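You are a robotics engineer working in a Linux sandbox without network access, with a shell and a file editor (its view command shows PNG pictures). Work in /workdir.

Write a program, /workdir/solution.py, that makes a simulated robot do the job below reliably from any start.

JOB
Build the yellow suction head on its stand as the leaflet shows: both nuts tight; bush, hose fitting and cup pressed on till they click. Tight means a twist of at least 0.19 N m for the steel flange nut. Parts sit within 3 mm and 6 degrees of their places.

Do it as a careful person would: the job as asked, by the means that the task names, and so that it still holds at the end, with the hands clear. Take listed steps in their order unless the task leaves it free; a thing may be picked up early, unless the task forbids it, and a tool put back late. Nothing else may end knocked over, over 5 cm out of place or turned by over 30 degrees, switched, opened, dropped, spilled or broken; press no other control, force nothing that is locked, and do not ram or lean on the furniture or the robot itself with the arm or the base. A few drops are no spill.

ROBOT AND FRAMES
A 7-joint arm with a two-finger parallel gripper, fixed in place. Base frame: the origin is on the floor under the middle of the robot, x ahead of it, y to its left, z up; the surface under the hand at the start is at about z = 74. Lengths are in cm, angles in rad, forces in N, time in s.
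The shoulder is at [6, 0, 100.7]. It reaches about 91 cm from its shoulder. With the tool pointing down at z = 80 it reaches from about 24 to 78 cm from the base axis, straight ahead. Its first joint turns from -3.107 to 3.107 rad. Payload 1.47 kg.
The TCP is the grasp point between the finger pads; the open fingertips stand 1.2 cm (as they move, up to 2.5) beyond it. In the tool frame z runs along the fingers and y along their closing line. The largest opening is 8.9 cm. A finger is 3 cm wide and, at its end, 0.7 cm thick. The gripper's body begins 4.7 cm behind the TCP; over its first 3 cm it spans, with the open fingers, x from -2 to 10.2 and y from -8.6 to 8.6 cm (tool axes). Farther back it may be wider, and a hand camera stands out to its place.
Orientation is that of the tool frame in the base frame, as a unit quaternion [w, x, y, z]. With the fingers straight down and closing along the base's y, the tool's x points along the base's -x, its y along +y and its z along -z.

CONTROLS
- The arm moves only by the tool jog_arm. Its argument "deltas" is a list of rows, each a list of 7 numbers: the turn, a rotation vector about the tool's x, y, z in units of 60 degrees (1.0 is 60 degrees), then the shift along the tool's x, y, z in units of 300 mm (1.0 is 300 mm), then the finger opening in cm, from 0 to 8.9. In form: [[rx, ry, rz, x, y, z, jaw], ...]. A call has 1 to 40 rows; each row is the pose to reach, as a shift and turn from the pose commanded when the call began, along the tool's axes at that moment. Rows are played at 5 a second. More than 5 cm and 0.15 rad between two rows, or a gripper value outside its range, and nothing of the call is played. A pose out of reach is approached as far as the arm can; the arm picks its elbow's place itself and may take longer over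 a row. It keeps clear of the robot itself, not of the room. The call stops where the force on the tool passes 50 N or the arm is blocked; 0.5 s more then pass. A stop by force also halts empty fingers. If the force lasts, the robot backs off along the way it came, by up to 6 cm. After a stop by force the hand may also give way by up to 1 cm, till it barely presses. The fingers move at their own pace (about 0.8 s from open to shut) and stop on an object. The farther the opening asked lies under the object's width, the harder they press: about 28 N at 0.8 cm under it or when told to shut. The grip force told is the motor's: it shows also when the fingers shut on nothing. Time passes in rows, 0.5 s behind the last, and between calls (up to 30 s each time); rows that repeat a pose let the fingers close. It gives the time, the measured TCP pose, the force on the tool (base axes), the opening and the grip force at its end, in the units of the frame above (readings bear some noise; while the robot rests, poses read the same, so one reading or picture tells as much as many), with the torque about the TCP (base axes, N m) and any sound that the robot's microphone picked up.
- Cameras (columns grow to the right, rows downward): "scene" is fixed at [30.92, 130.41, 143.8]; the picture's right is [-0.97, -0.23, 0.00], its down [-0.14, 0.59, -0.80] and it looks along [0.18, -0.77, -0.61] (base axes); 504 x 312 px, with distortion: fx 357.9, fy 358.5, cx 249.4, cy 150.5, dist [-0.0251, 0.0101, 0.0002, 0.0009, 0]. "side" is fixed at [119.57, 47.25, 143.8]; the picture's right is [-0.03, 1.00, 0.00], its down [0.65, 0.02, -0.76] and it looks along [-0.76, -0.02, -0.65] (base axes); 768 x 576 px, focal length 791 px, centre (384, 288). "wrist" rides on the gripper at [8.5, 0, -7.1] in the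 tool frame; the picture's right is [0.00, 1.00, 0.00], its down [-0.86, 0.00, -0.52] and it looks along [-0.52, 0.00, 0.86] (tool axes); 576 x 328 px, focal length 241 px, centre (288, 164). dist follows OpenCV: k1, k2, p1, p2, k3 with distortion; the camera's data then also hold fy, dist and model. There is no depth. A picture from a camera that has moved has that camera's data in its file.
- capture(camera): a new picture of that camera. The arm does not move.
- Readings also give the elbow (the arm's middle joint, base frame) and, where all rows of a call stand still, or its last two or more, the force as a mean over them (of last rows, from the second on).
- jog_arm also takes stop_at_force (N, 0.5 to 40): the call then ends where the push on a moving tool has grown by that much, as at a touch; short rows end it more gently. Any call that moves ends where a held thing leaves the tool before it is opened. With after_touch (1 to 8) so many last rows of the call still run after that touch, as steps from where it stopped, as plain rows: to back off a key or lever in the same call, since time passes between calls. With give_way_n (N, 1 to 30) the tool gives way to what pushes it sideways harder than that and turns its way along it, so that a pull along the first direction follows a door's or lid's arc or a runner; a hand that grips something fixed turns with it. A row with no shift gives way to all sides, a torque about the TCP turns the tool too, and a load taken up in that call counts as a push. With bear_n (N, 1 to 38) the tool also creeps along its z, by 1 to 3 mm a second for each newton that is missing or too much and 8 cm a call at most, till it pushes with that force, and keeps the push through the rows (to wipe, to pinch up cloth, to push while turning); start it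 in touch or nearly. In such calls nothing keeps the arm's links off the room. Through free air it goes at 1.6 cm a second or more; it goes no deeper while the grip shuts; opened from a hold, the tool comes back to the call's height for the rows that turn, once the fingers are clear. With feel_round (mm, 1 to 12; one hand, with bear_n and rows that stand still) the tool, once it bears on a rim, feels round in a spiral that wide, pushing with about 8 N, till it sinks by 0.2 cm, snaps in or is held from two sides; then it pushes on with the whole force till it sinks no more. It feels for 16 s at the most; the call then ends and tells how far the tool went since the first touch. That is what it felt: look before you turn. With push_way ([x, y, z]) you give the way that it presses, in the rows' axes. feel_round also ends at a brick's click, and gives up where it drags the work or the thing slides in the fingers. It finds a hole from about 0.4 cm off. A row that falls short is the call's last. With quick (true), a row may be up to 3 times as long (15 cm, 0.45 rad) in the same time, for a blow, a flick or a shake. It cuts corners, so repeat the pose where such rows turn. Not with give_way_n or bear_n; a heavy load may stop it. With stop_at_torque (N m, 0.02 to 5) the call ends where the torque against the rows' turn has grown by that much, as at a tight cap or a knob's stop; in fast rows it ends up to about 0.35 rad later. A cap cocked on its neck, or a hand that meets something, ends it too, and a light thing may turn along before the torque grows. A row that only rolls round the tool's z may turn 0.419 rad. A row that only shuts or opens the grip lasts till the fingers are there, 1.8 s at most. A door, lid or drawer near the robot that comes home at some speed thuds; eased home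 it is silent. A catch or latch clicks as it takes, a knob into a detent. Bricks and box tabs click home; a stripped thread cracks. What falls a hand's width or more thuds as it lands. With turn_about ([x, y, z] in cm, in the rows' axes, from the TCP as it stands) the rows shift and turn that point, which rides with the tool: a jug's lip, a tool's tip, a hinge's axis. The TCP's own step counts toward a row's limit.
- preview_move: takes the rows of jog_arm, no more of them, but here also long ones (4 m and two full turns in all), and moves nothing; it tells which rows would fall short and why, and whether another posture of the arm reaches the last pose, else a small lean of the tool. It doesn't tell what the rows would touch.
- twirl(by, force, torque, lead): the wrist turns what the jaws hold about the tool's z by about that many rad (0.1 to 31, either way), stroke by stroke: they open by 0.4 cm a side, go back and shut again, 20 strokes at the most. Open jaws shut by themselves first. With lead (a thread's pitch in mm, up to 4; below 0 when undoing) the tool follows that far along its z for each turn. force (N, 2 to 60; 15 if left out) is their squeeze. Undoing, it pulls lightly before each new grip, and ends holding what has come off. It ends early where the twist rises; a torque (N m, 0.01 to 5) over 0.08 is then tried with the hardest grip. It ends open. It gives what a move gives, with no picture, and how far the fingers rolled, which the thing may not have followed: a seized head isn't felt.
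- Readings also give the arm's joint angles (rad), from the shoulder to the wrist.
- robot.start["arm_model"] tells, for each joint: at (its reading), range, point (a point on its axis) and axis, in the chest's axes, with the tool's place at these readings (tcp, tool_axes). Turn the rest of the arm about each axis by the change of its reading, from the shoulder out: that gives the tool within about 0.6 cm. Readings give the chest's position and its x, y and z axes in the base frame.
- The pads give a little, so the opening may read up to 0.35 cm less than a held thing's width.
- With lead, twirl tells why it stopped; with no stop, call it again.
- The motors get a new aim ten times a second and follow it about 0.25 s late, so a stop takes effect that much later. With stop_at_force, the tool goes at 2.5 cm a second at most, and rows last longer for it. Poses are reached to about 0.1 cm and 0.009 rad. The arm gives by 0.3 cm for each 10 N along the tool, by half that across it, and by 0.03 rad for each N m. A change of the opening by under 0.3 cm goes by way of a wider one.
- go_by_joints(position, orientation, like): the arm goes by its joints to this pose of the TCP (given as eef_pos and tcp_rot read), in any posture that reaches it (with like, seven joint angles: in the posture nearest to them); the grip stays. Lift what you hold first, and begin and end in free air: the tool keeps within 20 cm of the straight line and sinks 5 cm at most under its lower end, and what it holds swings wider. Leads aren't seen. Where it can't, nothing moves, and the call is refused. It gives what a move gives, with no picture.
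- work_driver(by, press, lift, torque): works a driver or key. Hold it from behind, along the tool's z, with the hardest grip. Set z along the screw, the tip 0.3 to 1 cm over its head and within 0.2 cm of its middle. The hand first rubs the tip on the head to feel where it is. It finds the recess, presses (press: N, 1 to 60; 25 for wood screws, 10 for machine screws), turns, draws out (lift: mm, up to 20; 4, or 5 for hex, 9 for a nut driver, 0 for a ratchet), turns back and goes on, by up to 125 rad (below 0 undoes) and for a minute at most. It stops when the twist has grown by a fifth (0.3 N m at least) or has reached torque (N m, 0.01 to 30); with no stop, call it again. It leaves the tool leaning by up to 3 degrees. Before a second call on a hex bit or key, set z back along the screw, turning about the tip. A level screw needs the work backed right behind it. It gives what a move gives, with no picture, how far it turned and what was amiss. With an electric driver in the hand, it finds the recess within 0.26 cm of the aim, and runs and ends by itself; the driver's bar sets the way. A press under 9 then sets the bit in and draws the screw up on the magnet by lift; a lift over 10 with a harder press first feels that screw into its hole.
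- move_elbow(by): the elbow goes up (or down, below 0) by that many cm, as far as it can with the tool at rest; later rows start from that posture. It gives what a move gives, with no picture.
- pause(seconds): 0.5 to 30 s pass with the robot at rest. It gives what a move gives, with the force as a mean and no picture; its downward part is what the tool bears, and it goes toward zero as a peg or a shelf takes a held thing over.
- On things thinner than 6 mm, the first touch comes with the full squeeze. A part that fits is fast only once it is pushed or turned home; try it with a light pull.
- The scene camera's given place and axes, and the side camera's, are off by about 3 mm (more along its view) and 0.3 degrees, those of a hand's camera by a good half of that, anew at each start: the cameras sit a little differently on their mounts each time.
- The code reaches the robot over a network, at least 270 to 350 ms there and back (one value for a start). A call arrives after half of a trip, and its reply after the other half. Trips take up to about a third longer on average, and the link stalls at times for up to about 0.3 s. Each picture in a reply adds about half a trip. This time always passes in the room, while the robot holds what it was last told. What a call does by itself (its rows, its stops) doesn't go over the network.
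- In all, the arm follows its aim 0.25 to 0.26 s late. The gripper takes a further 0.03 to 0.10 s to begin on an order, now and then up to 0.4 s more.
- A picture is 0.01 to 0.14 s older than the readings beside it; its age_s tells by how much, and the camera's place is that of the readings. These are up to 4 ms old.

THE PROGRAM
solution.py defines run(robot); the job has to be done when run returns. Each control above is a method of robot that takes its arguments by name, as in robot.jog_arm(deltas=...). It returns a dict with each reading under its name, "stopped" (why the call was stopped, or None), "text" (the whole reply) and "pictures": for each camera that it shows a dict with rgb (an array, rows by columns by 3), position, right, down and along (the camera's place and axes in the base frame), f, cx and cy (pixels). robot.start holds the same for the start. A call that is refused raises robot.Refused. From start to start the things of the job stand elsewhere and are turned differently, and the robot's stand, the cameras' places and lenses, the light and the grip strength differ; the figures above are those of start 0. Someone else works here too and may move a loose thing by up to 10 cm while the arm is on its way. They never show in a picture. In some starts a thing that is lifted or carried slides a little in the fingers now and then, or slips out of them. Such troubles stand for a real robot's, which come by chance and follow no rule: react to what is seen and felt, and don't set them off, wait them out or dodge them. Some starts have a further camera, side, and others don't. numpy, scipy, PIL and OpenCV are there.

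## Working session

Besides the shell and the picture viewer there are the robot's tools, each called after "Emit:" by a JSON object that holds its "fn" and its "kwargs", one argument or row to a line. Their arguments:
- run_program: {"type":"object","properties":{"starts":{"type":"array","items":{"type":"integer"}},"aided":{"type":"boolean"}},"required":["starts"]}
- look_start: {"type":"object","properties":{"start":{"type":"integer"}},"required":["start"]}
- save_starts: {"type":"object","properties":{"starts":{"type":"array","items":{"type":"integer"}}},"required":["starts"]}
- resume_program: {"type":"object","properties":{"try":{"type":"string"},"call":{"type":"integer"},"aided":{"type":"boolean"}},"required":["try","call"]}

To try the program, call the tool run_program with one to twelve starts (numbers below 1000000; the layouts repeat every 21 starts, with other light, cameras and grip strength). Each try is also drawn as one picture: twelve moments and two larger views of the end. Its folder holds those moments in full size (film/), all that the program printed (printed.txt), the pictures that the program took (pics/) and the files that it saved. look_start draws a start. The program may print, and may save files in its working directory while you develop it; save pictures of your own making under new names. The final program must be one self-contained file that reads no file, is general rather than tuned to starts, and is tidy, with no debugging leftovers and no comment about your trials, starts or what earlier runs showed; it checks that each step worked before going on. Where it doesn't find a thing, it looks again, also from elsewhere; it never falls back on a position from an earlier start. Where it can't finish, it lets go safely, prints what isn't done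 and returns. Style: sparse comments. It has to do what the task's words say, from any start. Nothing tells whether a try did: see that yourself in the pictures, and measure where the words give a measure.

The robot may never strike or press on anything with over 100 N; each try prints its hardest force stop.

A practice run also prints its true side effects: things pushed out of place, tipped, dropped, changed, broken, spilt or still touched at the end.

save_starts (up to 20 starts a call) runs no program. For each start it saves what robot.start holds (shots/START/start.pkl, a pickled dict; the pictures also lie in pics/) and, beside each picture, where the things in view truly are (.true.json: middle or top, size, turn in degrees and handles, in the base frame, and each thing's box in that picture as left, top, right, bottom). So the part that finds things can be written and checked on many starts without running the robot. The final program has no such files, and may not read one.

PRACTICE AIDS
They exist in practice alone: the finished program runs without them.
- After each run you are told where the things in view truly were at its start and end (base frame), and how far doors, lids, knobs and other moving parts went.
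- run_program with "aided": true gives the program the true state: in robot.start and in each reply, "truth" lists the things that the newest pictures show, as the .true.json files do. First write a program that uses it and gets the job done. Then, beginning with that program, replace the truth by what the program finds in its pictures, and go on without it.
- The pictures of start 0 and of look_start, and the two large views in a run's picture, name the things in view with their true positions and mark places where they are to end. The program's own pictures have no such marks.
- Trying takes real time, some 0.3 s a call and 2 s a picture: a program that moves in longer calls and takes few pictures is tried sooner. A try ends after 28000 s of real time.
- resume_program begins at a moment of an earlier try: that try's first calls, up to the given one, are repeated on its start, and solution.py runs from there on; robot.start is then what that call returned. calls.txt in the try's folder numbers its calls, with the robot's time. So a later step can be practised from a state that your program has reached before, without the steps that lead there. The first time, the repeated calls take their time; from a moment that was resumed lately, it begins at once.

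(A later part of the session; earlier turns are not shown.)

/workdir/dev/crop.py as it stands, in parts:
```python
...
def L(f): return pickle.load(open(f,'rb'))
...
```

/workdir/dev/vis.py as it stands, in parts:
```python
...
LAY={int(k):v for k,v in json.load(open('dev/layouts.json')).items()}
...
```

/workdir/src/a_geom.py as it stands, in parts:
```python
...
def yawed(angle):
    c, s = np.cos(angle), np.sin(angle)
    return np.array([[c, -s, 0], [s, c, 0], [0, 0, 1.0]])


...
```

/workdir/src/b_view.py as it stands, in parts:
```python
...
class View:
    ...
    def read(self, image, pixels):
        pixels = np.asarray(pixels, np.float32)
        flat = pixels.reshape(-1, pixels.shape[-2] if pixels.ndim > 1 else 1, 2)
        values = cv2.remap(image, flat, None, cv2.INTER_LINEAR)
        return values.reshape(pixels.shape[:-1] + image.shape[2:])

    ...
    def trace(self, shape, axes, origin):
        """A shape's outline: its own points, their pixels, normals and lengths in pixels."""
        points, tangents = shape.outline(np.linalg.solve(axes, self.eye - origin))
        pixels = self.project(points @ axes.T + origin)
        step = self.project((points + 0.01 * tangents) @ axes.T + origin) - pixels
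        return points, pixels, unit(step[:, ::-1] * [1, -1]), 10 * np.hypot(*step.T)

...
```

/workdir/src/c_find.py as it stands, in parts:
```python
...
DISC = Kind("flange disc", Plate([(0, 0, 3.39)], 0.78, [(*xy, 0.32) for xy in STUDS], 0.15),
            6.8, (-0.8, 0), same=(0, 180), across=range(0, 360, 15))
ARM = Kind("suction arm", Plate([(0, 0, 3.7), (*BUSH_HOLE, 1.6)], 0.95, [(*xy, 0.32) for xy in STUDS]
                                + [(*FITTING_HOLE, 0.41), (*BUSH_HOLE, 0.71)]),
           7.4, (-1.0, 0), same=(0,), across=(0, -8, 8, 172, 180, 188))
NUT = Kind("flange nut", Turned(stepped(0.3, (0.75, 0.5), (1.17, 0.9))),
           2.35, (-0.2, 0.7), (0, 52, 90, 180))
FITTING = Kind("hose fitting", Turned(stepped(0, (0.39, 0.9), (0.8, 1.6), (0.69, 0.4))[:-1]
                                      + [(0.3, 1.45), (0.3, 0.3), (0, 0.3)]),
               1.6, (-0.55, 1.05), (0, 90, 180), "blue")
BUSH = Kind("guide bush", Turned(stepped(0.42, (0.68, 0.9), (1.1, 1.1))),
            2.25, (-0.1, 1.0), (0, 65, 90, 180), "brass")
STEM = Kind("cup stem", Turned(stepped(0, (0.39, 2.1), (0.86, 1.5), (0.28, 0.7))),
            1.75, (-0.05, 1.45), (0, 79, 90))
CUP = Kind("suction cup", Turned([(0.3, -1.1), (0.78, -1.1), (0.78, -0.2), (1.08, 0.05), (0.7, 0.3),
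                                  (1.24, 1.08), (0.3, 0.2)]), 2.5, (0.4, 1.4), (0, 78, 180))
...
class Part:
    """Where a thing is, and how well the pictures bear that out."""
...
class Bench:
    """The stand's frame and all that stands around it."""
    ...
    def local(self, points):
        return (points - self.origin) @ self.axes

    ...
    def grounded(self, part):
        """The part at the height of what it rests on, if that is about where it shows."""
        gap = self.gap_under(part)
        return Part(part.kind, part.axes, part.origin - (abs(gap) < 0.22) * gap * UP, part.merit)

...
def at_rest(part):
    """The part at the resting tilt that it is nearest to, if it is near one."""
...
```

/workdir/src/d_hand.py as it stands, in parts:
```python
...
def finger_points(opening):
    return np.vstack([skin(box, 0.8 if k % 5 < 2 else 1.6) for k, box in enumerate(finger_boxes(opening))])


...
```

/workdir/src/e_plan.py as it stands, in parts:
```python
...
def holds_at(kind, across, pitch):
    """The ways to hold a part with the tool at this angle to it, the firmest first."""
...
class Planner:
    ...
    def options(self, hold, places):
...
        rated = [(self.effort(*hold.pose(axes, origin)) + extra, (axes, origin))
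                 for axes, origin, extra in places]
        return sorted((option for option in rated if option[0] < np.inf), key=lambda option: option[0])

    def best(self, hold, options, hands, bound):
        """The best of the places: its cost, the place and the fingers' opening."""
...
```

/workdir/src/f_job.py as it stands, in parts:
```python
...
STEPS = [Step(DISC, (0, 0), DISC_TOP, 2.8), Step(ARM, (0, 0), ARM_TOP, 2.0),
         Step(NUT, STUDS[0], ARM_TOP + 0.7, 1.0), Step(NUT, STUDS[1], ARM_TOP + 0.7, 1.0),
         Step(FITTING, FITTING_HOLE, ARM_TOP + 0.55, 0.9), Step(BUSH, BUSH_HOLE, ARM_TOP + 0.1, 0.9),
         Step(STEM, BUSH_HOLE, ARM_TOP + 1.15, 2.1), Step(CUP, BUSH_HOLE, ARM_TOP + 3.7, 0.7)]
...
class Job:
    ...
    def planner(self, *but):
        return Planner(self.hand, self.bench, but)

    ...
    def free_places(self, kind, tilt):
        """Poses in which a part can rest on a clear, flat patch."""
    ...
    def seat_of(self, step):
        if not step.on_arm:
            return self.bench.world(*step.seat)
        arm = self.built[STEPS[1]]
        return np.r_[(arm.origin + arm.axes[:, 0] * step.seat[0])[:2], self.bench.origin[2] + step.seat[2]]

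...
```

```bash
cd /workdir && cat src/d_hand.py src/e_plan.py dev/trace.py dev/pl.py dev/ed.py
```

```text
OPEN = 8.9
BODY_BOXES = [((-2.1, 2.8), (-5, 5), (-8, -4.5)), ((-3.7, 3.7), (-5, 5), (-15, -8)),
              ((-5.7, -3.2), (-3.5, 3.5), (-11.6, -7.8)), ((7.4, 10.9), (-1.4, 1.4), (-9.7, -6.3)),
              ((3.5, 7.5), (-0.6, 0.6), (-12.5, -9)), ((-4.5, 4.5), (-4.5, 4.5), (-28, -15))]


def skin(box, spacing):
    points = box_points(box, spacing)
    return points[np.isclose(points[..., None], box).any((1, 2))]


BODY_POINTS = np.vstack([skin(box, 2.5) for box in BODY_BOXES])


def finger_points(opening):
    return np.vstack([skin(box, 0.8 if k % 5 < 2 else 1.6) for k, box in enumerate(finger_boxes(opening))])


class Hand:
    """Moves the tool and keeps the newest readings."""

    def __init__(self, robot):
        self.robot = robot
        model, chest = robot.start["arm_model"], np.array(robot.start["chest position"])
        frame = np.array(robot.start["chest axes"]).T
        self.zero, self.limits = np.array(model["at"]), np.array(model["range"])
        self.pivots = np.array(model["point"]) @ frame.T + chest
        self.hinges = unit(np.array(model["axis"]) @ frame.T)
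        self.home = frame @ model["tcp"] + chest, frame @ np.array(model["tool_axes"]).T
        self.shoulder = self.pivots[1]
        self.offset = np.zeros(3)  # From the arm's readings to the places that the camera gives.
        self.clicks = 0
        self.note(robot.start)
        self.jaw = min(OPEN, self.width)

    def note(self, reply):
        self.stopped, self.width = reply["stopped"] or "", reply["width"]
        self.at, self.joints = reply["eef_pos"] + self.offset, np.array(reply["joint angles"])
        self.axes = Rotation.from_quat(np.roll(reply["tcp_rot"], -1)).as_matrix()
        self.force = np.array(reply.get("mean force", reply["force"]), float)
        self.listen(reply)

    def listen(self, reply):
        heard = str(reply.get("heard", ""))
        self.clicks += heard.count("snap") + heard.count("click") - heard.count("pop")

    def bearing(self, at):
        return heading(at - self.shoulder)

    def split(self, at, axes):
        """The tool's lean as a rotation vector, and its twist from straight outward."""
        lean = unit(np.cross(-UP, axes[:, 2])) * between(-UP, axes[:, 2])
        return lean, wrap(heading(turn(-lean) @ axes[:, 0]) - self.bearing(at))

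    def chain(self, angles):
        axes, shift, hinges, pivots = np.eye(3), np.zeros(3), [], []
        for spin, hinge, pivot in zip(turn(self.hinges * (angles - self.zero)[:, None]),
                                      self.hinges, self.pivots):
            hinges.append(axes @ hinge)
            pivots.append(axes @ pivot + shift)
            axes, shift = axes @ spin, shift + axes @ (pivot - spin @ pivot)
        return axes @ self.home[0] + shift, axes @ self.home[1], np.array(hinges), np.array(pivots)

    def posture(self, at, axes):
        """Joint angles for a pose with the elbow up, or None."""
        angles = np.array([self.bearing(at), 0.4, 0, 1.8, 0, 0.8, -self.split(at, axes)[1]])
        for k in range(50):
            now, now_axes, hinges, pivots = self.chain(angles)
            error = np.r_[at - now, 30 * turn_of(axes @ now_axes.T)]
            if k > 10 and np.linalg.norm(error) < 0.05:
                return angles
            slopes = np.vstack([np.cross(hinges, now - pivots).T, 30 * hinges.T])
            inverse = slopes.T @ np.linalg.inv(slopes @ slopes.T + 4 * np.eye(6))
            ease = -angles * [0, 0, 0.3, 0, 0.1, 0, 0] * (k < 30)
            step = inverse @ (error - slopes @ ease) + ease
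            angles = np.clip(angles + step / max(1, abs(step).max() / 0.3),
                             self.limits[:, 0] + 0.1, self.limits[:, 1] - 0.1)
        return None

    def wrist(self, at, axes):
        """Roughly where the wrist is, from the shoulder."""
        out = at - 24.7 * axes[:, 2] - self.shoulder
        return out - 7.6 * unit(out - (out @ axes[:, 2]) * axes[:, 2])

    def within(self, at, axes, near=24.0, far=63.4):
        """The nearest place at this height that the arm reaches."""
        for _ in range(30):
            wrist = self.wrist(at, axes)
            stretch = np.linalg.norm(wrist)
            if near - 0.05 < stretch < far + 0.05:
                break
            at = at + unit(wrist * [1, 1, 0]) * (np.clip(stretch, near, far) - stretch)
        return at

    def play(self, poses, jaw=None, **options):
        self.jaw = self.jaw if jaw is None else float(np.clip(jaw, 0, OPEN))
        for first in range(0, len(poses), 40):
            origin, frame = (self.at, self.axes) if first == 0 else poses[first - 1]
            rows = [[*(turn_of(frame.T @ axes) / (np.pi / 3)).tolist(),
                     *(frame.T @ (at - origin) / 30).tolist(), self.jaw]
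                    for at, axes in poses[first:first + 40]]
            self.note(self.robot.jog_arm(deltas=rows, **options))
            if self.stopped:
                break

    def line(self, start, end, step, swing=0.11):
        """Poses from start to end; the wrist takes the way round that its joint allows."""
        (lean0, twist0), (lean1, twist1) = self.split(*start), self.split(*end)
        sweep_angle = wrap(self.bearing(end[0]) - self.bearing(start[0])) + twist1 - twist0
        if between(start[1][:, 0], end[1][:, 0]) < 0.2:
            sweep_angle = wrap(sweep_angle)
        count = int(max(np.linalg.norm(end[0] - start[0]) / step,
                        (abs(sweep_angle) + np.linalg.norm(lean1 - lean0)) / swing)) + 1
        yaw = twist0 + self.bearing(start[0])
        return [(start[0] + s * (end[0] - start[0]),
                 turn(lean0 + s * (lean1 - lean0)) @ pointing(yaw + s * sweep_angle))
                for s in np.arange(1, count + 1) / count]

    def move(self, at, axes=None, step=1.0, jaw=None, **options):
        end = np.array(at, float), self.axes if axes is None else axes
        self.play(self.line((self.at, self.axes), end, step), jaw, **options)

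    def settle(self, at, axes, within=0.04, tries=4, **options):
        for _ in range(tries):
            if np.linalg.norm(at - self.at) < within and np.linalg.norm(turn_of(self.axes.T @ axes)) < 0.007:
                break
            self.move(self.at + 0.8 * (at - self.at), axes, **options)
            if self.stopped:
                break

    def grip(self, jaw, rows=3):
        self.play([(self.at, self.axes)] * rows, jaw)

    def bear(self, force, rows=5, **options):
        """Pushes straight down."""
        self.play([(self.at, self.axes)] * rows, bear_n=force, push_way=(-UP @ self.axes).tolist(),
                  **options)


class Hold:
    """How a part sits in the fingers: its axes and origin in the tool frame."""

    def __init__(self, kind, axes, origin, cost=0.0):
        self.kind, self.axes, self.origin, self.cost = kind, axes, np.array(origin, float), cost

    def pose(self, axes, origin):
        """The tool's pose that puts the part there."""
        tool = axes @ self.axes.T
        return origin - tool @ self.origin, tool

    def part(self, at, axes):
        return Part(self.kind, axes @ self.axes, at + axes @ self.origin)

    def points(self):
        return self.kind.shape.skin @ self.axes.T + self.origin


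def holds_at(kind, across, pitch):
    """The ways to hold a part with the tool at this angle to it, the firmest first."""
    axes, tip, holds = pointing(across, pitch).T, fingertip(kind.width), []
    stretch = np.linspace(*kind.grip, 21)
    for x in (0, -0.3, 0.3, -0.6, 0.6, -0.9, 0.9) if abs(pitch) > 0.1 else (0, -0.6, 0.6):
        for depth in (0.15, 0.25, 0.35, 0.5, 0.65, 0.8, 1.0):
            origin = [x, 0, tip - depth] - stretch[10] * axes[:, 2]
            touch = origin + stretch[:, None] * axes[:, 2]
            covered = np.mean((abs(touch[:, 0]) < 1.4) & (touch[:, 2] < tip - 0.05)) * np.ptp(stretch)
            if covered > 0.45:
                cost = 2 * max(0, 1.1 - covered) + 2 * max(0, 0.65 - depth) + 0.4 * abs(x) + 0.05 * depth
                holds.append(Hold(kind, axes, origin, cost))
    return sorted(holds, key=lambda hold: hold.cost)


class Planner:
    """Finds poses and ways that the arm reaches and that keep clear of everything."""

    def __init__(self, hand, bench, but=()):
        self.hand, self.bench = hand, bench
        self.solids = np.array(bench.solids(but))
        self.solids[:, 5] = -9
        self.postures = {}

    def gaps(self, points, at, axes, within=3.0):
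        """For each solid nearby, the least distance of the tool's points from it."""
        cloud = self.bench.local(points @ axes.T + at)
        low, high = cloud.min(0) - within, cloud.max(0) + within
        half = self.solids[:, 2:4] + self.solids[:, 4:5]
        near = ((self.solids[:, :2] + half > low[:2]) & (self.solids[:, :2] - half < high[:2])).all(1)
        near &= self.solids[:, 6] > low[2]
        if not near.any():
            return np.array([within])
        return distances(self.solids[near], cloud[cloud[:, 2] <= max(
            self.solids[near, 6].max() + within, cloud[:, 2].min())]).min(0)

    def effort(self, at, axes):
        """What a pose asks of the arm and the hand's body; infinite where they can't take it."""
        lean, twist = self.hand.split(at, axes)
        stretch = np.linalg.norm(self.hand.wrist(at + 1.5 * UP, axes))
        if not 24 < stretch < 63.4 or abs(twist) > 2.7 or np.linalg.norm(lean) > 1.6:
            return np.inf
        gap = self.gaps(BODY_POINTS, at, axes).min()
        if gap < 0.7:
            return np.inf
        return (0.5 * lean @ lean + 0.05 * twist ** 2 + 0.4 * max(0, 2 - gap) ** 2
                + 0.05 * max(0, stretch - 61) ** 2 + 0.02 * max(0, 30 - stretch) ** 2)

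    def strain(self, at, axes):
        """The same for the arm's joints and links, which takes longer to tell."""
        key = (*np.round(at / 3), *np.round(axes.ravel(), 2))
        if key not in self.postures:
            angles, self.postures[key] = self.hand.posture(at, axes), np.inf
            if angles is not None and abs(angles[6]) < 2.85:
                pivots = self.hand.chain(angles)[3]
                links = np.linspace(pivots[3], pivots[5], 8)
                if distance_to(self.solids, self.bench.local(links)).min() > 8.5:
                    self.postures[key] = 0.3 * angles[4] ** 2 + 1.5 * max(0, 0.3 - angles[5])
        return self.postures[key]

    def squeeze(self, fingers, at, axes):
        """How near the fingers come to things."""
        gaps = self.gaps(fingers, at, axes, 0.7)
        return np.inf if gaps.min() < 0.1 else 2.5 * np.sum(np.maximum(0.6 - gaps, 0) ** 2)

    def options(self, hold, places):
        """The places (axes, origin, extra cost) that the arm can take a part to, the easiest first."""
        rated = [(self.effort(*hold.pose(axes, origin)) + extra, (axes, origin))
                 for axes, origin, extra in places]
        return sorted((option for option in rated if option[0] < np.inf), key=lambda option: option[0])

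    def best(self, hold, options, hands, bound):
        """The best of the places: its cost, the place and the fingers' opening."""
        best = bound, None, None
        for effort, place in options:
            if effort >= best[0]:
                break
            pose = hold.pose(*place)
            for extra, opening, fingers in hands:
                cost = effort + extra + self.squeeze(fingers, *pose)
                if cost < best[0] and cost + self.strain(*pose) < best[0]:
                    best = cost + self.strain(*pose), place, opening
        return best

    def transfer(self, part, places, bound=14.0):
        """The best way to take a part and set it at one of the places, or None."""
        kind, plan = part.kind, None
        shut = finger_points(kind.width)
        hands = [(extra, kind.width + gap, np.vstack([finger_points(kind.width + gap),
                                                      shut[shut[:, 2] > 1]]))
                 for extra, gap in ((0, 1.2 if kind.flat else 1.6), (0.5, 0.8))]
        starts = [(part.axes @ yawed(spin), part.origin, 0) for spin in kind.same]
        pitches = np.radians(np.arange(-30, 31, 6) if kind.flat else np.arange(-172.5, 181, 7.5))
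        for pitch in sorted(pitches, key=abs):
            for across in kind.across:
                holds = holds_at(kind, across, pitch)
                base = 0.5 * abs(pitch) + 0.3 * (pitch != 0)
                if not holds or base + holds[0].cost >= bound:
                    continue
                takes = self.options(holds[0], starts)
                sets = self.options(holds[0], places) if takes else []
                for hold in holds if sets else ():
                    spent = base + hold.cost
                    take = self.best(hold, takes, hands, bound - spent - sets[0][0])
                    if take[1] is not None:
                        put = self.best(hold, sets, hands, bound - spent - take[0])
                        if put[1] is not None:
                            bound, plan = spent + take[0] + put[0], Plan(hold, *take[1:], *put[1:])
        return plan

    def view_pose(self, point, yaw, slant, ranges, opening):
        """A clear pose from which the camera sees a point, about so far off the vertical."""
        fingers = finger_points(opening)
        for distance in ranges:
            axes = pointing(yaw, np.radians(31 - slant))
            at = point - axes @ (LENS_AT + distance * LENS_AXES[:, 2])
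            reached = self.hand.within(at, axes, 25, 62.5)
            if (apart(at, reached) < 0.3 * distance and self.effort(reached, axes) < np.inf
                    and self.gaps(fingers, reached, axes).min() > 1.5 and self.strain(reached, axes) < 2):
                return reached, axes
        return None

    def upright(self, at, opening):
        """The best axes for the tool to point straight down at this place."""
        hold = Hold(None, np.eye(3), np.zeros(3))
        options = self.options(hold, [(pointing(yaw), at, 0) for yaw in np.radians(np.arange(0, 360, 15))])
        place = self.best(hold, options, [(0, opening, finger_points(opening))], np.inf)[1]
        if place is None:
            raise Trouble("no room for the hand")
        return place[0]

    def route(self, at, axes, opening, load=None):
        """Up, over and down, as low as keeps clear."""
        hand = self.hand
        points = np.vstack([BODY_POINTS, finger_points(hand.width)[::2], finger_points(opening)[::2]]
                           + ([load.points()] if load else []))
        for height in max(at[2], hand.at[2]) + np.arange(0, 31, 2.0):
            ends = [(hand.within(np.r_[p[:2], height], r), r) for p, r in ((hand.at, hand.axes), (at, axes))]
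            over = [(hand.within(p, r), r) for p, r in hand.line(*ends, 2.2)]
            if all(self.gaps(points, *pose).min() > 1.4 for pose in ends[:1] + over):
                break
        poses = [(hand.at, hand.axes)]
        for pose in ends[:1] + over + [(at, axes)]:
            poses += hand.line(poses[-1], pose, 3.0 if pose[0][2] >= poses[-1][0][2] - 0.1 else 2.0, 0.13)
        return poses[1:]


class Plan:
    """A hold, where the part is taken and set down, and the fingers' opening at each."""

    def __init__(self, hold, start, open_at_start, end, open_at_end):
        self.hold, self.start, self.end = hold, start, end
        self.open_at_start, self.open_at_end = open_at_start, open_at_end




import pickle,time,functools,sys
np.set_printoptions(precision=2, suppress=True, linewidth=200)
T=dict(n=0,truth=None,job=None,calls=0,t=0)
def _loc(p):
    j=T['job']; return j.bench.local(p) if j.bench else p
def _fmt(x):
    if isinstance(x,Part):
        s=f"<{x.kind.name[-4:]} {_loc(x.origin)} t{np.degrees(x.tilt):.0f} m{x.merit:.2f}"
        c=[t for t in T['truth'] or [] if t['name'].endswith(x.kind.name) and np.linalg.norm(x.origin-t['centre'])<(6 if x.kind is ARM else 3)]
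        if c:
            t=min(c,key=lambda t:np.linalg.norm(x.origin-t['centre'])); o=x.origin+x.axes@([4.7,0,-.5] if x.kind is ARM else [0,0,-.4] if x.kind is DISC else [0,0,0])
            s+=f" e{o-t['centre']} tt{t['tilt']}"
        return s+'>'
    if isinstance(x,Plan):
        at,ax=x.hold.pose(*x.start); at2,ax2=x.hold.pose(*x.end); j=T['job']; g=lambda a,r:f"lean{np.degrees(between(r[:,2],-UP)):.0f} tw{np.degrees(j.hand.split(a,r)[1]):.0f}"
        return f"<plan rho{np.degrees(between(x.hold.axes[:,2],-UP)):.0f} o{x.hold.origin} take {g(at,ax)} {x.open_at_start:.1f} put {g(at2,ax2)} {x.open_at_end:.1f} end{_loc(x.end[1])}>"
    if isinstance(x,Step): return x.kind.name
    if isinstance(x,View): return f"v{x.n}"
    if isinstance(x,(list,tuple)): return '['+' '.join(map(_fmt,x[:4]))+']'
    if isinstance(x,np.ndarray): return ''
    return '' if x is None else str(x)[:30]
def _wrap(owner,name,show=lambda a,r:_fmt(r)):
    f=owner[name] if isinstance(owner,dict) else getattr(owner,name)
    def g(*a,**k):
        t0=time.process_time(); r=f(*a,**k); print(f"  [{T['calls']} {T['t']:.0f}s] {name} {show(a,r)} cpu{time.process_time()-t0:.0f}",flush=True); return r
    if isinstance(owner,dict): owner[name]=g
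    else: setattr(owner,name,g)
class Spy:
    def __init__(s,r): s.r=r; s.start=r.start; s.Refused=r.Refused
    def __getattr__(s,name):
        def f(**k):
            r=getattr(s.r,name)(**k); T['calls']+=1; T['t']=r.get('t',T['t']); j=T['job']
            if name=='capture':
                T['truth']=r.get('truth'); T['n']+=1; h=j.hold
                pickle.dump(dict(pic=r['pictures']['wrist'],w=j.hand.width,truth=r.get('truth'),p=j.hand.at,R=j.hand.axes,mount=j.mount,hold=h and (h.kind.name,h.axes,h.origin),bench=j.bench and (j.bench.yaw,j.bench.origin)),open(f"v{T['n']:03d}.pkl",'wb'))
            elif r.get('stopped') or r.get('heard') or 'bear_n' in k or name=='twirl' or 'short' in r['text']:
                ex=[l[:110] for l in r['text'].split('\n') if not l.startswith(('t:','eef','tcp','force','mean','torque','width','grasp','joint','elbow','chest','stops so','strokes'))]
                ex=' | '.join(ex).split('; the commanded')[0].replace('the force on the tool changed by as much as was asked','touch').replace('the tool went since the first touch','went').replace('stopped in row','row')
                print(f"    [{T['calls']}] {name[:5]} {({a:b for a,b in k.items() if a not in('deltas','push_way')})} at{_loc(r['eef_pos']+j.hand.offset)} F{np.array(r.get('mean force',r['force']))} w{r['width']} {ex}")
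            return r
        return f
_look=Job.look
def look(s):
    v=_look(s); v.n=T['n']; return v
Job.look=look
_init=Job.__init__
def init(s,r): T['job']=s; _init(s,r)
Job.__init__=init
_wrap(Job,'take_stock',lambda a,r:' '.join(map(_fmt,a[0].bench.parts))+f" o{a[0].bench.origin} mount{a[0].mount[:3]}")
_wrap(Job,'touch_base',lambda a,r:a[0].hand.offset)
_wrap(Job,'inspect',lambda a,r:_fmt(a[1])+' -> '+_fmt(r))
_wrap(Job,'on_seat',lambda a,r:_fmt(r)+f" off{(r[0].origin-a[0].seat_of(a[1])) if r[0] else ''} o{a[0].bench.origin}")
_wrap(Job,'take',lambda a,r:f"w{a[0].hand.width} o{a[0].hold.origin} q{a[0].hand.joints}")
_wrap(Planner,'transfer')
_wrap(globals(),'fit_held',lambda a,r:f"v{a[0].n} {_fmt(r)} d{(r.origin-a[1].origin)@a[2]} a{np.degrees(between(r.axis,a[1].axis)):.1f} m0 {support([a[0]],[a[1].body]):.2f}")
_rec=recognise
def recognise(views,*a,**k):
    r=_rec(views,*a,**k)
    if sys._getframe(1).f_code.co_name=='inspect': print('     rec',[(p.kind.name[-4:],round(float(p.merit),2),round(np.degrees(p.tilt))) for p in r[:3]])
    return r
_run=run
def run(robot): _run(Spy(robot))
exec(open('dev/vis.py').read()); exec(open('src/f_job.py').read()); exec(open('dev/trace.py').read())
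KN={k.name:k for k in (NUT,FITTING,BUSH,STEM,CUP,DISC,ARM)}
class Rb:
    Refused=Trouble
for s in map(int,sys.argv[1:]):
    r=Rb(); r.start=L(f'shots/{s}/start.pkl'); j=Job(r)
    yaw,o,m,ps=L(f'dev/cal{s}.pkl'); b=j.bench=Bench(yaw,o); plates=[b.grounded(Part(k,*p)) for k,p in zip((DISC,ARM),ps)]
    op=[Part(KN[n],a,o_,m_) for n,a,o_,m_ in L(f'dev/op{s}.pkl')]; loose=[]
    for t in LAY[s]:
        if t['name'] in NAMES:
            g=[p for p in op if p.kind.name==NAMES[t['name']] and np.linalg.norm(p.origin-t['centre'])<1.2]
            if g and all(np.linalg.norm(g[0].origin-q.origin)>1 for q in loose): loose.append(b.grounded(at_rest(g[0])))
    b.parts=plates+loose; print('START',s)
    for st in STEPS:
        p=[q for q in b.parts if q.kind is st.kind and q not in j.built.values()][0]
        end=j.seat_of(st)+(0.55 if st.kind is NUT else 0)*UP
        t0=time.time(); pl=j.planner(p); plan=Planner.transfer.__closure__[0].cell_contents(pl,p,[(b.axes@yawed(a),end,0) for a in st.kind.same]); txt=_fmt(plan)
        if not plan:
            for tilt in [x for x in st.kind.rests if x<p.tilt+.3]:
                plan=plan or Planner.transfer.__closure__[0].cell_contents(pl,p,j.free_places(st.kind,tilt))
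            txt='STAGE '+_fmt(plan)
        if not plan or p.tilt>.1: print(' ',st.kind.name[-4:],b.local(p.origin).round(1),f"t{np.degrees(p.tilt):.0f}",txt,f"{time.time()-t0:.0f}s",flush=True)
        b.parts.remove(p); j.built[st]=Part(st.kind,b.axes,j.seat_of(st)); b.parts.append(j.built[st])
def sub(f,*pairs):
    s=open('/workdir/'+f).read()
    for a,b in pairs:
        assert a in s,(f,a)
        s=s.replace(a,b)
    open('/workdir/'+f,'w').write(s)
def cut(f,a,b,new):
    s=open('/workdir/'+f).read(); i=s.index(a); j=s.index(b,i+1) if b else len(s)
    open('/workdir/'+f,'w').write(s[:i]+new+s[j:])
```

```bash
cd /workdir && cat src/f_job.py
```

```text
class Step:
    """A part's seat in the stand's frame, and how far above it the part first meets what it goes on."""

    def __init__(self, kind, xy, height, sink):
        self.kind, self.seat, self.sink = kind, np.array([*xy, height]), sink
        self.clicks = kind in (FITTING, BUSH, CUP)
        self.on_arm = xy in (FITTING_HOLE, BUSH_HOLE)


STEPS = [Step(DISC, (0, 0), DISC_TOP, 2.8), Step(ARM, (0, 0), ARM_TOP, 2.0),
         Step(NUT, STUDS[0], ARM_TOP + 0.7, 1.0), Step(NUT, STUDS[1], ARM_TOP + 0.7, 1.0),
         Step(FITTING, FITTING_HOLE, ARM_TOP + 0.55, 0.9), Step(BUSH, BUSH_HOLE, ARM_TOP + 0.1, 0.9),
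         Step(STEM, BUSH_HOLE, ARM_TOP + 1.15, 2.1), Step(CUP, BUSH_HOLE, ARM_TOP + 3.7, 0.7)]
# x and y in the stand's frame, the side that the camera looks from, and its slant in degrees.
SURVEY = [(2, 0, 240, 26), (6, 0, 180, 31), (-5, 2, 90, 6), (-4, 13, 90, 3), (9, 14, 90, 3),
          (22, 13, 90, 3), (21, 2, 90, 6), (8, 0, 90, 6), (0, 0, 0, 21), (8, 0, -10, 41)]
BOARD_HEIGHT = 74.8
NUT_PITCH, NUT_TORQUE = 1.0, 0.3
LOOKING = 4.0


class Job:
    def __init__(self, robot):
        self.robot, self.hand = robot, Hand(robot)
        self.mount = np.zeros(6)
        self.bench = self.hold = None
        self.built = {}
        self.hints = []

    def look(self):
        reply = self.robot.capture(camera="wrist")
        self.hand.listen(reply)
        return View(reply["pictures"]["wrist"], self.hand.width, self.mount)

    def planner(self, *but):
        return Planner(self.hand, self.bench, but)

    def missing(self):
        return [step.kind for step in STEPS if step not in self.built]

    def check_grip(self):
        if self.hold and self.hand.width < self.hold.kind.width - 0.55:
            kind, self.hold = self.hold.kind, None
            raise Trouble(f"the {kind.name} has left the fingers")

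    def travel(self, at, axes, jaw=None):
        hand = self.hand
        for _ in range(2):
            hand.play(self.planner().route(at, axes, hand.width if jaw is None else jaw, self.hold), jaw)
            self.check_grip()
            if "force" in hand.stopped or "blocked" in hand.stopped:
                break
            if np.linalg.norm(hand.at - at) < 0.8 and np.linalg.norm(turn_of(hand.axes.T @ axes)) < 0.05:
                return
        raise Trouble(f"the arm didn't get there ({hand.stopped})")

    def lift(self, by=3.0):
        hand = self.hand
        way = unit(UP - hand.axes[2, 1] * hand.axes[:, 1])
        hand.move(hand.within(hand.at + by * way, hand.axes, 22, 64.5), step=0.5, stop_at_force=12)
        self.check_grip()

    def find_bench(self):
        hand, first = self.hand, self.hand.bearing(self.hand.at)
        for side in (0, 0.5, -0.5, 1.0, -1.0):
            hand.move(np.r_[hand.at[:2], max(hand.at[2], BOARD_HEIGHT + 31)], step=3)
            at = np.r_[(hand.shoulder + yawed(first + side) @ [43, 0, 0])[:2], BOARD_HEIGHT + 31]
            hand.move(at, pointing(first + side, 0.44), step=3, jaw=OPEN)
            self.bench = find_stand(self.look(), BOARD_HEIGHT)
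            if self.bench:
                views = self.survey()
                self.bench, mount = calibrate(views, self.bench, self.mount)
                if support(views, self.bench.bodies()) > 0.3:
                    self.mount = mount
                    return views
        self.bench = None
        raise Trouble("the stand wasn't found")

    def survey(self, shift=0):
        views = []
        for x, y, side, slant in SURVEY:
            pose = self.planner().view_pose(self.bench.world(x + shift / 8, y - abs(shift) / 6, 0),
                                            self.bench.yaw + np.radians(side + shift), slant, (24, 28), OPEN)
            if pose:
                self.travel(*pose, OPEN)
                views.append(self.look())
        return views

    def take_stock(self, views):
        bench, missing = self.bench, self.missing()
        bench.parts = list(self.built.values())
        plates = [find_plate(views, bench, kind) for kind in missing if kind.flat]
        bench.parts += [plate for plate in plates if plate]
        if not self.built and not self.hints:
            self.bench, self.mount = calibrate(views, bench, self.mount)
        bench = self.bench
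        small = [kind for kind in dict.fromkeys(missing) if not kind.flat]
        self.hints = [part for part in bench.parts if part not in self.built.values()]
        self.hints += possible_parts(views, bench, small)
        bench.parts += choose_parts(self.hints, [kind for kind in missing if not kind.flat], bench.parts)

    def touch_base(self):
        """Ties the camera's heights to the arm's."""
        hand, spot = self.hand, self.bench.world(10.5, 0, BASE_TOP)
        if self.bench.near(spot, 4):
            return
        at = spot + (fingertip(0) + 0.8) * UP
        self.travel(at + 1.5 * UP, self.planner().upright(at, 0), 0)
        hand.move(at - 1.3 * UP, step=0.15, stop_at_force=2)
        hand.bear(3)
        rise = spot[2] + fingertip(hand.width) - hand.at[2]
        self.lift()
        if abs(rise) < 0.5:
            hand.offset[2] += rise
            hand.at[2] += rise

    def views_of(self, point, ranges=(13.5, 16, 19, 23), count=3):
        """Pictures of a point from sides well apart."""
        hand, planner, options = self.hand, self.planner(), []
        for side in np.radians(np.arange(-135, 136, 22.5)):
            for slant in (32, 15):
                pose = planner.view_pose(point, hand.bearing(point) + side, slant, ranges, LOOKING)
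                eye = pose and pose[0] + pose[1] @ LENS_AT
                if pose and self.bench.in_sight(eye, point, self.bench.near(point)):
                    options.append((side, pose, eye - point))
                    break
        chosen = []
        while options and len(chosen) < count:
            def worth(option):
                spread = min([between(unit(option[2]), unit(other[2])) for other in chosen] + [0.8])
                return spread - 0.03 * np.linalg.norm(option[2]) - 0.04 * abs(abs(option[0]) - 0.8)
            chosen.append(options.pop(max(range(len(options)), key=lambda k: worth(options[k]))))
        twist = hand.split(hand.at, hand.axes)[1]
        chosen.sort(key=lambda option: option[0], reverse=twist > 0)
        views = []
        for _, pose, _ in chosen:
            self.travel(*pose, LOOKING)
            views.append(self.look())
        return views

    def forget(self, point, within=1.5):
        kept = self.built.values()
        self.hints = [hint for hint in self.hints if np.linalg.norm(hint.origin - point) > within]
        self.bench.parts = [part for part in self.bench.parts
                            if part in kept or part not in self.bench.near(point, within)]

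    def remember(self, part):
        self.forget(part.origin)
        self.hints.insert(0, part)
        self.bench.parts.append(part)

    def inspect(self, hint):
        """Looks closely at what may be a part."""
        if hint.kind.flat:
            views = self.views_of(hint.origin, (17, 20, 24))
            found = [fit_again(views, hint)] if views else []
        else:
            views = self.views_of(hint.origin)
            kinds = [kind for kind in dict.fromkeys(self.missing()) if not kind.flat]
            found = recognise(views, self.bench, hint.origin, kinds) if len(views) > 1 else []
        self.forget(hint.origin)
        if not found or found[0].merit < 0.3:
            return None, views
        part = self.bench.grounded(fit_again(views, found[0]))
        self.remember(part)
        return part, views

    def find(self, kind):
        for shift in (0, 20, -20, None):
            for _ in range(4):
                hints = [hint for hint in self.hints if hint.kind is kind]
                if hints:
                    part, views = self.inspect(next((h for h in hints if h in self.bench.parts), hints[0]))
                    if part and part.kind is kind:
                        return part, views
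            if shift is not None:
                print(f"looking for the {kind.name}")
                self.take_stock(self.survey(shift))
        raise Trouble(f"the {kind.name} wasn't found")

    def take(self, part, views, plan):
        hand, kind = self.hand, part.kind
        at, axes = plan.hold.pose(*plan.start)
        way = unit(UP - axes[2, 1] * axes[:, 1])
        self.travel(hand.within(at + 3 * way, axes, 22, 64.5), axes, plan.open_at_start)
        view = self.look()
        self.forget(part.origin)
        if view.shows(part.origin) and support([view], [part.body]) < 0.35 * support(views, [part.body]):
            raise Trouble(f"the {kind.name} isn't where it was")
        part = self.bench.grounded(fit_again(views + [view], Part(kind, *plan.start)))
        at, axes = plan.hold.pose(part.axes, part.origin)
        hand.move(at, axes, step=0.3, stop_at_force=4)
        if hand.stopped and hand.at[2] > at[2] + 0.25:
            self.remember(part)
            raise Trouble(f"the fingers met something beside the {kind.name}")
        if not hand.stopped:
            hand.settle(at, axes, stop_at_force=4)
        hand.grip(kind.width - 1.3, 5)
        if abs(hand.width - kind.width) > 0.3:
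            hand.grip(plan.open_at_start)
            self.remember(part)
            raise Trouble(f"the grip on the {kind.name} failed")
        self.hold = Hold(kind, plan.hold.axes, (part.origin - hand.at) @ hand.axes * [1, 0, 1])
        self.lift()

    def follow_slide(self):
        hand = self.hand
        thought = self.hold.part(hand.at, hand.axes)
        seen = fit_held(self.look(), thought, hand.axes)
        moved = np.linalg.norm(seen.origin - thought.origin) > 0.15 or between(seen.axis, thought.axis) > 0.07
        if moved and seen.merit > 0.25:
            self.hold = Hold(seen.kind, hand.axes.T @ seen.axes, (seen.origin - hand.at) @ hand.axes)

    def hover(self, axes, origin):
        """Brings the held part to this pose, from above."""
        self.travel(*self.hold.pose(axes, origin + 1.2 * UP))
        self.follow_slide()
        at, tool = self.hold.pose(axes, origin)
        self.hand.move(at, tool, step=0.3, stop_at_force=4)
        self.hand.settle(at, tool, stop_at_force=4)
        self.check_grip()

    def let_go(self, opening):
        self.hand.grip(opening, 4)
        self.hold = None
        self.lift()

    def free_places(self, kind, tilt):
        """Poses in which a part can rest on a clear, flat patch."""
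        solids = np.array(self.bench.solids())
        room = 1.5 + (kind.shape.radius + 1 if not kind.flat else 3.5)
        spots = []
        for floor in (0.0, TABLE):
            grid = plan_grid(-8, 27, -11, 16, floor, 1.0).reshape(-1, 3)
            around = grid[:, None] + ring(room - 1.2, -0.2, 2)[0]
            good = (distance_to(solids[solids[:, 6] > floor + 0.1], grid + 0.1 * UP) > room)
            good &= (distance_to(SURFACES, around) < 0).all(1)
            spots += [self.bench.world(*spot) for spot in grid[good]]
        chosen = []
        for spot in sorted(spots, key=lambda spot: abs(apart(spot, self.hand.shoulder) - 52)):
            if len(chosen) < 3 and all(apart(spot, other) > 7 for other in chosen):
                chosen.append(spot)
        frames = [tilted(yaw, tilt) @ yawed(spin) for yaw in np.radians(np.arange(0, 360, 30))
                  for spin in ((0, np.pi) if np.sin(tilt) > 0.1 else (0,))]
        drop = kind.shape.thickness if kind.flat else kind.shape.drop(frames[0][:, 2])
        return [(frame, spot + (drop + air) * UP, 6 * air) for spot in chosen for frame in frames
                for air in ((0, 0.3, 0.6) if tilt > 1.2 else (0,))]

    def set_down(self, axes, origin, opening):
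        self.hover(axes, origin + 0.8 * UP)
        self.hand.move(self.hand.at - 1.4 * UP, step=0.1, stop_at_force=2)
        kind = self.hold.kind
        self.let_go(opening)
        self.remember(Part(kind, axes, origin, 1.0))

    def seat_of(self, step):
        if not step.on_arm:
            return self.bench.world(*step.seat)
        arm = self.built[STEPS[1]]
        return np.r_[(arm.origin + arm.axes[:, 0] * step.seat[0])[:2], self.bench.origin[2] + step.seat[2]]

    def fetch(self, step):
        """Takes the step's part so that it can go on its seat, turning it over first if need be."""
        kind = step.kind
        end = self.seat_of(step) + (0.55 if kind is NUT else 0) * UP
        seats = [(self.bench.axes @ yawed(spin), end, 0) for spin in kind.same]
        for _ in range(4):
            part, views = self.find(kind)
            planner = self.planner(part)
            plan = planner.transfer(part, seats)
            if plan:
                self.take(part, views, plan)
                return plan
            for tilt in (rest for rest in kind.rests if rest < part.tilt + 0.3):
                plan = plan or planner.transfer(part, self.free_places(kind, tilt))
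            if not plan:
                break
            self.take(part, views, plan)
            self.set_down(*plan.end, plan.open_at_end)
        raise Trouble(f"no way to take the {kind.name}")

    def put_on(self, step, plan):
        hand, seat, clicks = self.hand, self.seat_of(step), self.hand.clicks

        def rise():
            self.check_grip()
            return self.hold.part(hand.at, hand.axes).origin[2] - seat[2]

        def lower(force):
            hand.move(hand.at - (rise() + 0.4) * UP, step=0.1, stop_at_force=force)

        for twist in (0, 0.02, -0.02):
            self.hover(yawed(twist) @ plan.end[0], seat + (step.sink + 0.4) * UP)
            lower(3)
            if rise() > step.sink - 0.25:
                hand.bear(6, 4, feel_round=4)
            if rise() < step.sink - 0.2 or hand.clicks > clicks:
                break
            self.lift(1.5)
        else:
            raise Trouble(f"the {step.kind.name} didn't go on")
        if step.kind is not NUT and hand.clicks == clicks:
            if rise() > 0.15:
                lower(6)
            for force in (7, 11) if step.clicks else ():
                if hand.clicks == clicks:
                    hand.bear(force)
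        self.let_go(plan.open_at_end)

    def follow_stand(self, views):
        """The board is loose on the table and may have been nudged."""
        bench, arm = self.bench, self.built.get(STEPS[1])
        x = refine(views, lambda x: bench.shifted(x).bodies(), np.zeros(4), [0.15, 0.15, 0.002, 0.01])
        moved = bench.shifted(x)
        for step, part in self.built.items():
            self.built[step] = Part(part.kind, yawed(x[3]) @ part.axes, moved.world(*bench.local(part.origin)))
            bench.parts.remove(part)
        if arm:
            self.built[STEPS[1]] = fit_plate(views, self.built[STEPS[1]], (3, 2, 1.5, 1.5), 0.01)
        moved.parts = bench.parts + list(self.built.values())
        self.bench = moved

    def on_seat(self, step, views=None):
        """The step's part if it shows on or over its seat, and the pictures."""
        if views is None:
            ghost = Part(step.kind, self.bench.axes, self.seat_of(step) + 0.5 * step.sink * UP)
            self.bench.parts.append(ghost)
            try:
                views = self.views_of(ghost.origin, (15, 18, 22))
            finally:
                self.bench.parts.remove(ghost)
            self.follow_stand(views)
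        fit = fit_plate if step.kind.flat else fit_part
        fits = [fit(views, Part(step.kind, self.bench.axes, self.seat_of(step) + rise * UP), lean=0.05)
                for rise in np.arange(0, step.sink + 0.2, 0.35)]
        part = max(fits, key=lambda part: part.merit)
        there = part.merit > (0.45 if step.kind.flat else 0.25) and apart(part.origin, self.seat_of(step)) < 0.4
        return (part if there else None), views

    def seated(self, step, part):
        return np.linalg.norm(part.origin - self.seat_of(step)) < 0.25 and part.tilt < 0.09

    def tighten(self, step, nut):
        hand = self.hand
        at = nut.origin + (fingertip(NUT.width) - 0.05) * UP
        axes = self.planner().upright(at, LOOKING)
        self.travel(at + 2.5 * UP, axes, LOOKING)
        hand.move(at, axes, step=0.3, stop_at_force=4)
        if hand.stopped:
            raise Trouble("the fingers met something beside the nut")
        hand.settle(at, axes)
        hand.grip(NUT.width - 1.3, 5)
        for _ in range(5):
            hand.note(self.robot.twirl(by=18, force=20, torque=NUT_TORQUE, lead=NUT_PITCH))
            if hand.stopped:
                break
        tight = "rose" in hand.stopped
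        self.let_go(LOOKING)
        return tight

    def press(self, part):
        """Pushes on a part's top with the shut fingertips till it clicks."""
        hand, clicks = self.hand, self.hand.clicks
        top = 0 if part.kind.flat else part.shape.high
        at = part.origin + (top + fingertip(0) + 0.7) * UP
        axes = self.planner().upright(at, 0)
        self.travel(at + 1.5 * UP, axes, 0)
        hand.move(at - 1.0 * UP, axes, step=0.15, stop_at_force=3)
        for force in (7, 12, 18):
            if hand.clicks <= clicks:
                hand.bear(force)
        self.lift()

    def recover(self):
        self.lift()
        if self.hold:
            kind, planner = self.hold.kind, self.planner()
            hands = [(0, kind.width + 1.0, finger_points(kind.width + 1.0))]
            for tilt in kind.rests:
                options = planner.options(self.hold, self.free_places(kind, tilt))
                _, place, opening = planner.best(self.hold, options, hands, np.inf)
                if place:
                    return self.set_down(*place, opening)
            self.hand.move(self.hand.at - 20 * UP, step=0.4, stop_at_force=3)
            self.let_go(kind.width + 1.0)

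    def build(self, step):
        hand, part = self.hand, None
        clicks = hand.clicks + step.clicks
        for attempt in range(8):
            try:
                if attempt:
                    self.recover()
                    part = self.on_seat(step)[0]
                if not part:
                    self.put_on(step, self.fetch(step))
                    part = self.on_seat(step)[0]
                if not part:
                    raise Trouble(f"the {step.kind.name} isn't on its seat")
                fast = True
                if step.kind is NUT:
                    fast = self.tighten(step, part)
                    part = self.on_seat(step)[0]
                elif hand.clicks < clicks or not self.seated(step, part):
                    self.press(part)
                    part, fast = self.on_seat(step)[0], hand.clicks >= clicks
                if not (part and fast and self.seated(step, part)):
                    raise Trouble(f"the {step.kind.name} isn't home")
                self.built[step] = part
                self.bench.parts.append(part)
                print(f"{step.kind.name}: done")
                return
            except (Trouble, self.robot.Refused) as trouble:
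                print(trouble)
        raise Trouble(f"gave up on the {step.kind.name}")

    def clear_away(self):
        if self.bench:
            self.recover()
            self.travel(self.bench.world(6, -3, 25), pointing(self.hand.bearing(self.bench.origin)), OPEN)


def run(robot):
    job = Job(robot)
    try:
        job.take_stock(job.find_bench())
        job.touch_base()
        for step in STEPS:
            job.build(step)
    except (Trouble, robot.Refused) as trouble:
        print(f"{trouble}; not done: {', '.join(kind.name for kind in job.missing())}")
    try:
        job.clear_away()
    except (Trouble, robot.Refused) as trouble:
        print(trouble)
```

```bash
cd /workdir && cat dev/vis.py && time python3 dev/pl.py 18 20
```

```text
import glob,json,pickle,sys,time
for f in sorted(glob.glob('src/[a-e]_*.py')): exec(open(f).read())
exec(open('dev/crop.py').read())
np.set_printoptions(precision=3, suppress=True, linewidth=170)
U=unit([1,-1,0]); V=unit([1,1,0])
LAY={int(k):v for k,v in json.load(open('dev/layouts.json')).items()}
def load(pat,mount=np.zeros(6)):
    vs=[]
    for f in sorted(glob.glob(pat)):
        d=L(f); v=View(d['pic'],d['w'] or 8.9,mount); v.name=f; v.truth=d['truth']; vs.append(v)
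    return vs
def over(view,bodies,sc=3,c=None,half=None):
    im=cv2.resize(view.rgb[...,::-1].astype(np.uint8),None,fx=sc,fy=sc,interpolation=cv2.INTER_CUBIC)
    for b in bodies:
        _,px,_,_=view.trace(*b)
        for u,v in (px+0.5)*sc-0.5:
            if abs(u)<1e4 and abs(v)<1e4: cv2.circle(im,(int(u*16),int(v*16)),10,(0,0,255),-1,cv2.LINE_AA,4)
    if c is not None:
        u,v=(view.project(np.array(c,float))+0.5)*sc
        im=cv2.warpAffine(im,np.array([[1,0,round(half*sc-u)],[0,1,round(half*sc-v)]],float),(2*half*sc,2*half*sc))
    return im
def ortho(view,c,z,u0,u1,v0,v1,ppc=20,st=1):
    us=np.arange(u0*ppc,u1*ppc)/ppc; vs=np.arange(v1*ppc,v0*ppc,-1)/ppc
    P=np.array([c[0],c[1],z])+us[None,:,None]*U+vs[:,None,None]*V
    im=view.read(view.rgb,view.project(P))[...,::-1].astype(np.uint8).copy()
    for a in range(u0,u1,st):
        for b in range(v0,v1,st):
            cv2.circle(im,(int((a-u0)*ppc),int((v1-b)*ppc)),2 if a%5==0 and b%5==0 else 1,(255,0,0) if a%5==0 and b%5==0 else (0,0,255),-1)
    return im
NAMES={'steel flange nut':'flange nut','cup stem':'cup stem','guide bush':'guide bush','hose fitting':'hose fitting','suction cup':'suction cup'}
def calibrated(s):
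    yaw,o,m,ps=L(f'dev/cal{s}.pkl'); b=Bench(yaw,o); b.parts=[Part(k,*p) for k,p in zip((DISC,ARM),ps)]
    return load(f'runs/008_start{s}/sv*.pkl',m),b,m
START 18
   nut [-1.2  8.9  0.4] t90 STAGE <plan rho90 o[-1.15  0.    1.87] take lean0 tw-12 4.0 put lean38 tw89 4.0 end[20.   -4.    1.05]> 1s
  bush [24.4 11.1  0.2] t180 STAGE <plan rho180 o[-0.    0.    1.73] take lean0 tw-1 3.9 put lean0 tw3 3.9 end[24. -5.  1.]> 7s
START 20
  bush [12.4 12.2  0.2] t180 STAGE <plan rho172 o[-0.66  0.    1.93] take lean8 tw-143 3.9 put lean83 tw-30 3.9 end[10.  -9.   1.4]> 3s
real	0m36.972s
user	0m34.276s
sys	0m0.961s
```

View /workdir/shots/18/pics/000_side.png

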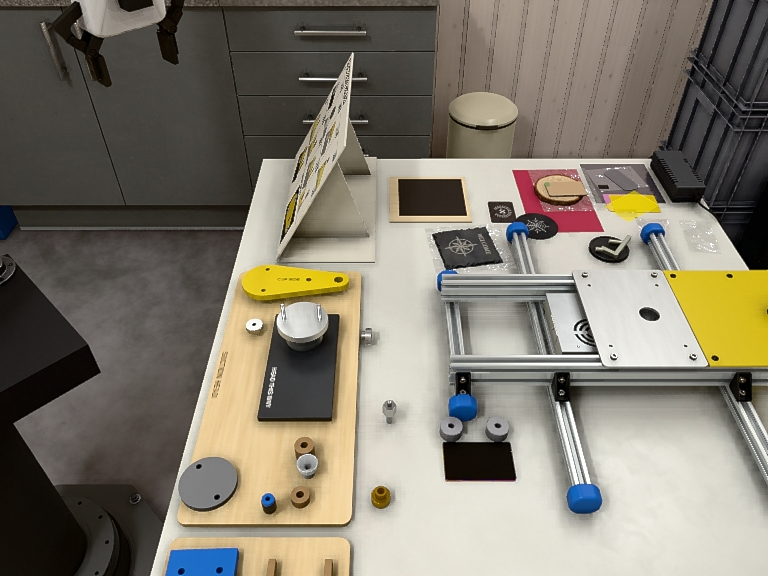

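```bash
cd /workdir && cat > dev/pl2.py <<'E'
exec(open('dev/vis.py').read()); exec(open('src/f_job.py').read()); exec(open('dev/trace.py').read())
KN={k.name:k for k in (NUT,FITTING,BUSH,STEM,CUP,DISC,ARM)}
class Rb:
    Refused=Trouble
def setup(s,upto):
    r=Rb(); r.start=L(f'shots/{s}/start.pkl'); j=Job(r)
    yaw,o,m,ps=L(f'dev/cal{s}.pkl'); b=j.bench=Bench(yaw,o); plates=[b.grounded(Part(k,*p)) for k,p in zip((DISC,ARM),ps)]
    op=[Part(KN[n],a,o_,m_) for n,a,o_,m_ in L(f'dev/op{s}.pkl')]; loose=[]
    for t in LAY[s]:
        if t['name'] in NAMES:
            g=[p for p in op if p.kind.name==NAMES[t['name']] and np.linalg.norm(p.origin-t['centre'])<1.2]
            if g and all(np.linalg.norm(g[0].origin-q.origin)>1 for q in loose): loose.append(b.grounded(at_rest(g[0])))
    b.parts=plates+loose
    for st in STEPS[:upto]:
        p=[q for q in b.parts if q.kind is st.kind and q not in j.built.values()][0]
        b.parts.remove(p); j.built[st]=Part(st.kind,b.axes,j.seat_of(st)); b.parts.append(j.built[st])
    return j,[q for q in b.parts if q.kind is STEPS[upto].kind and q not in j.built.values()][0]
if __name__=='__main__':
  for s in (18,20):
    j,part=setup(s,5); pl=j.planner(part); kind=part.kind
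    shut=finger_points(kind.width)
    hands=[(extra,kind.width+gap,np.vstack([finger_points(kind.width+gap),shut[shut[:,2]>1]])) for extra,gap in ((0,1.6),(0.5,0.8))]
    starts=[(part.axes@yawed(spin),part.origin,0) for spin in kind.same]
    P={t:j.free_places(kind,np.radians(t)) for t in (65,90,105)}
    print(s,{tuple(j.bench.local(p[1]).round()) for p in P[90]})
    for pitch in (-105,-120,-127,-135,-142,-150,-165,165,150,142,135,127,120,105):
        hs=holds_at(kind,0,np.radians(pitch)); out=[]
        tk=pl.options(hs[0],starts) if hs else []
        a=[(h.cost+pl.best(h,tk,hands,99)[0],h) for h in hs]
        a=[x for x in a if x[0]<50]
        for t in P:
            st=pl.options(hs[0],P[t])
            out.append(min([c+pl.best(h,st,hands,99)[0] for c,h in a],default=99))
        print(pitch,len(hs),len(tk),[(round(c,1),h.origin.round(1).tolist()) for c,h in a[:3]],np.round(out,1))
E
python3 dev/pl2.py
```

```text
18 {(np.float64(24.0), np.float64(-5.0), np.float64(2.0)), (np.float64(-6.0), np.float64(-9.0), np.float64(1.0)), (np.float64(17.0), np.float64(-7.0), np.float64(2.0)), (np.float64(17.0), np.float64(-7.0), np.float64(1.0)), (np.float64(24.0), np.float64(-5.0), np.float64(1.0)), (np.float64(-6.0), np.float64(-9.0), np.float64(2.0))}
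-105 49 0 [] [99 99 99]
-120 49 0 [] [99 99 99]
-127 49 0 [] [99 99 99]
-135 49 4 [] [99 99 99]
-142 49 10 [] [99 99 99]
-150 49 13 [(np.float64(3.0), [-0.7, 0.0, 2.0])] [102. 102. 102.]
-165 49 15 [(np.float64(2.4), [-0.8, 0.0, 1.8]), (np.float64(2.7), [-0.5, 0.0, 1.9]), (np.float64(2.7), [-0.8, 0.0, 1.9])] [101.4 101.4 101.4]
165 49 11 [(np.float64(2.7), [0.8, 0.0, 1.8]), (np.float64(2.9), [0.5, 0.0, 1.9]), (np.float64(2.9), [0.8, 0.0, 1.9])] [101.7 101.7 101.7]
150 49 2 [(np.float64(3.6), [0.7, 0.0, 2.0])] [102.6 102.6 102.6]
142 49 0 [] [99 99 99]
135 49 0 [] [99 99 99]
127 49 0 [] [99 99 99]
120 49 0 [] [99 99 99]
105 49 0 [] [99 99 99]
20 {(np.float64(10.0), np.float64(-9.0), np.float64(2.0)), (np.float64(10.0), np.float64(-9.0), np.float64(1.0)), (np.float64(25.0), np.float64(-8.0), np.float64(1.0)), (np.float64(25.0), np.float64(-8.0), np.float64(2.0)), (np.float64(17.0), np.float64(-8.0), np.float64(2.0)), (np.float64(17.0), np.float64(-8.0), np.float64(1.0))}
-105 49 0 [] [99 99 99]
-120 49 0 [] [99 99 99]
-127 49 1 [] [99 99 99]
-135 49 2 [] [99 99 99]
-142 49 3 [] [99 99 99]
-150 49 5 [(np.float64(3.0), [-0.7, 0.0, 2.0])] [102. 102. 102.]
-165 49 10 [(np.float64(2.4), [-0.8, 0.0, 1.8]), (np.float64(2.7), [-0.5, 0.0, 1.9]), (np.float64(2.7), [-0.8, 0.0, 1.9])] [101.4 101.4 101.4]
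165 49 4 [(np.float64(2.7), [0.8, 0.0, 1.8]), (np.float64(2.9), [0.5, 0.0, 1.9]), (np.float64(2.9), [0.8, 0.0, 1.9])] [101.7 101.7 101.7]
150 49 2 [(np.float64(3.3), [0.7, 0.0, 2.0])] [102.3 102.3 102.3]
142 49 0 [] [99 99 99]
135 49 0 [] [99 99 99]
127 49 0 [] [99 99 99]
120 49 0 [] [99 99 99]
105 49 0 [] [99 99 99]
```

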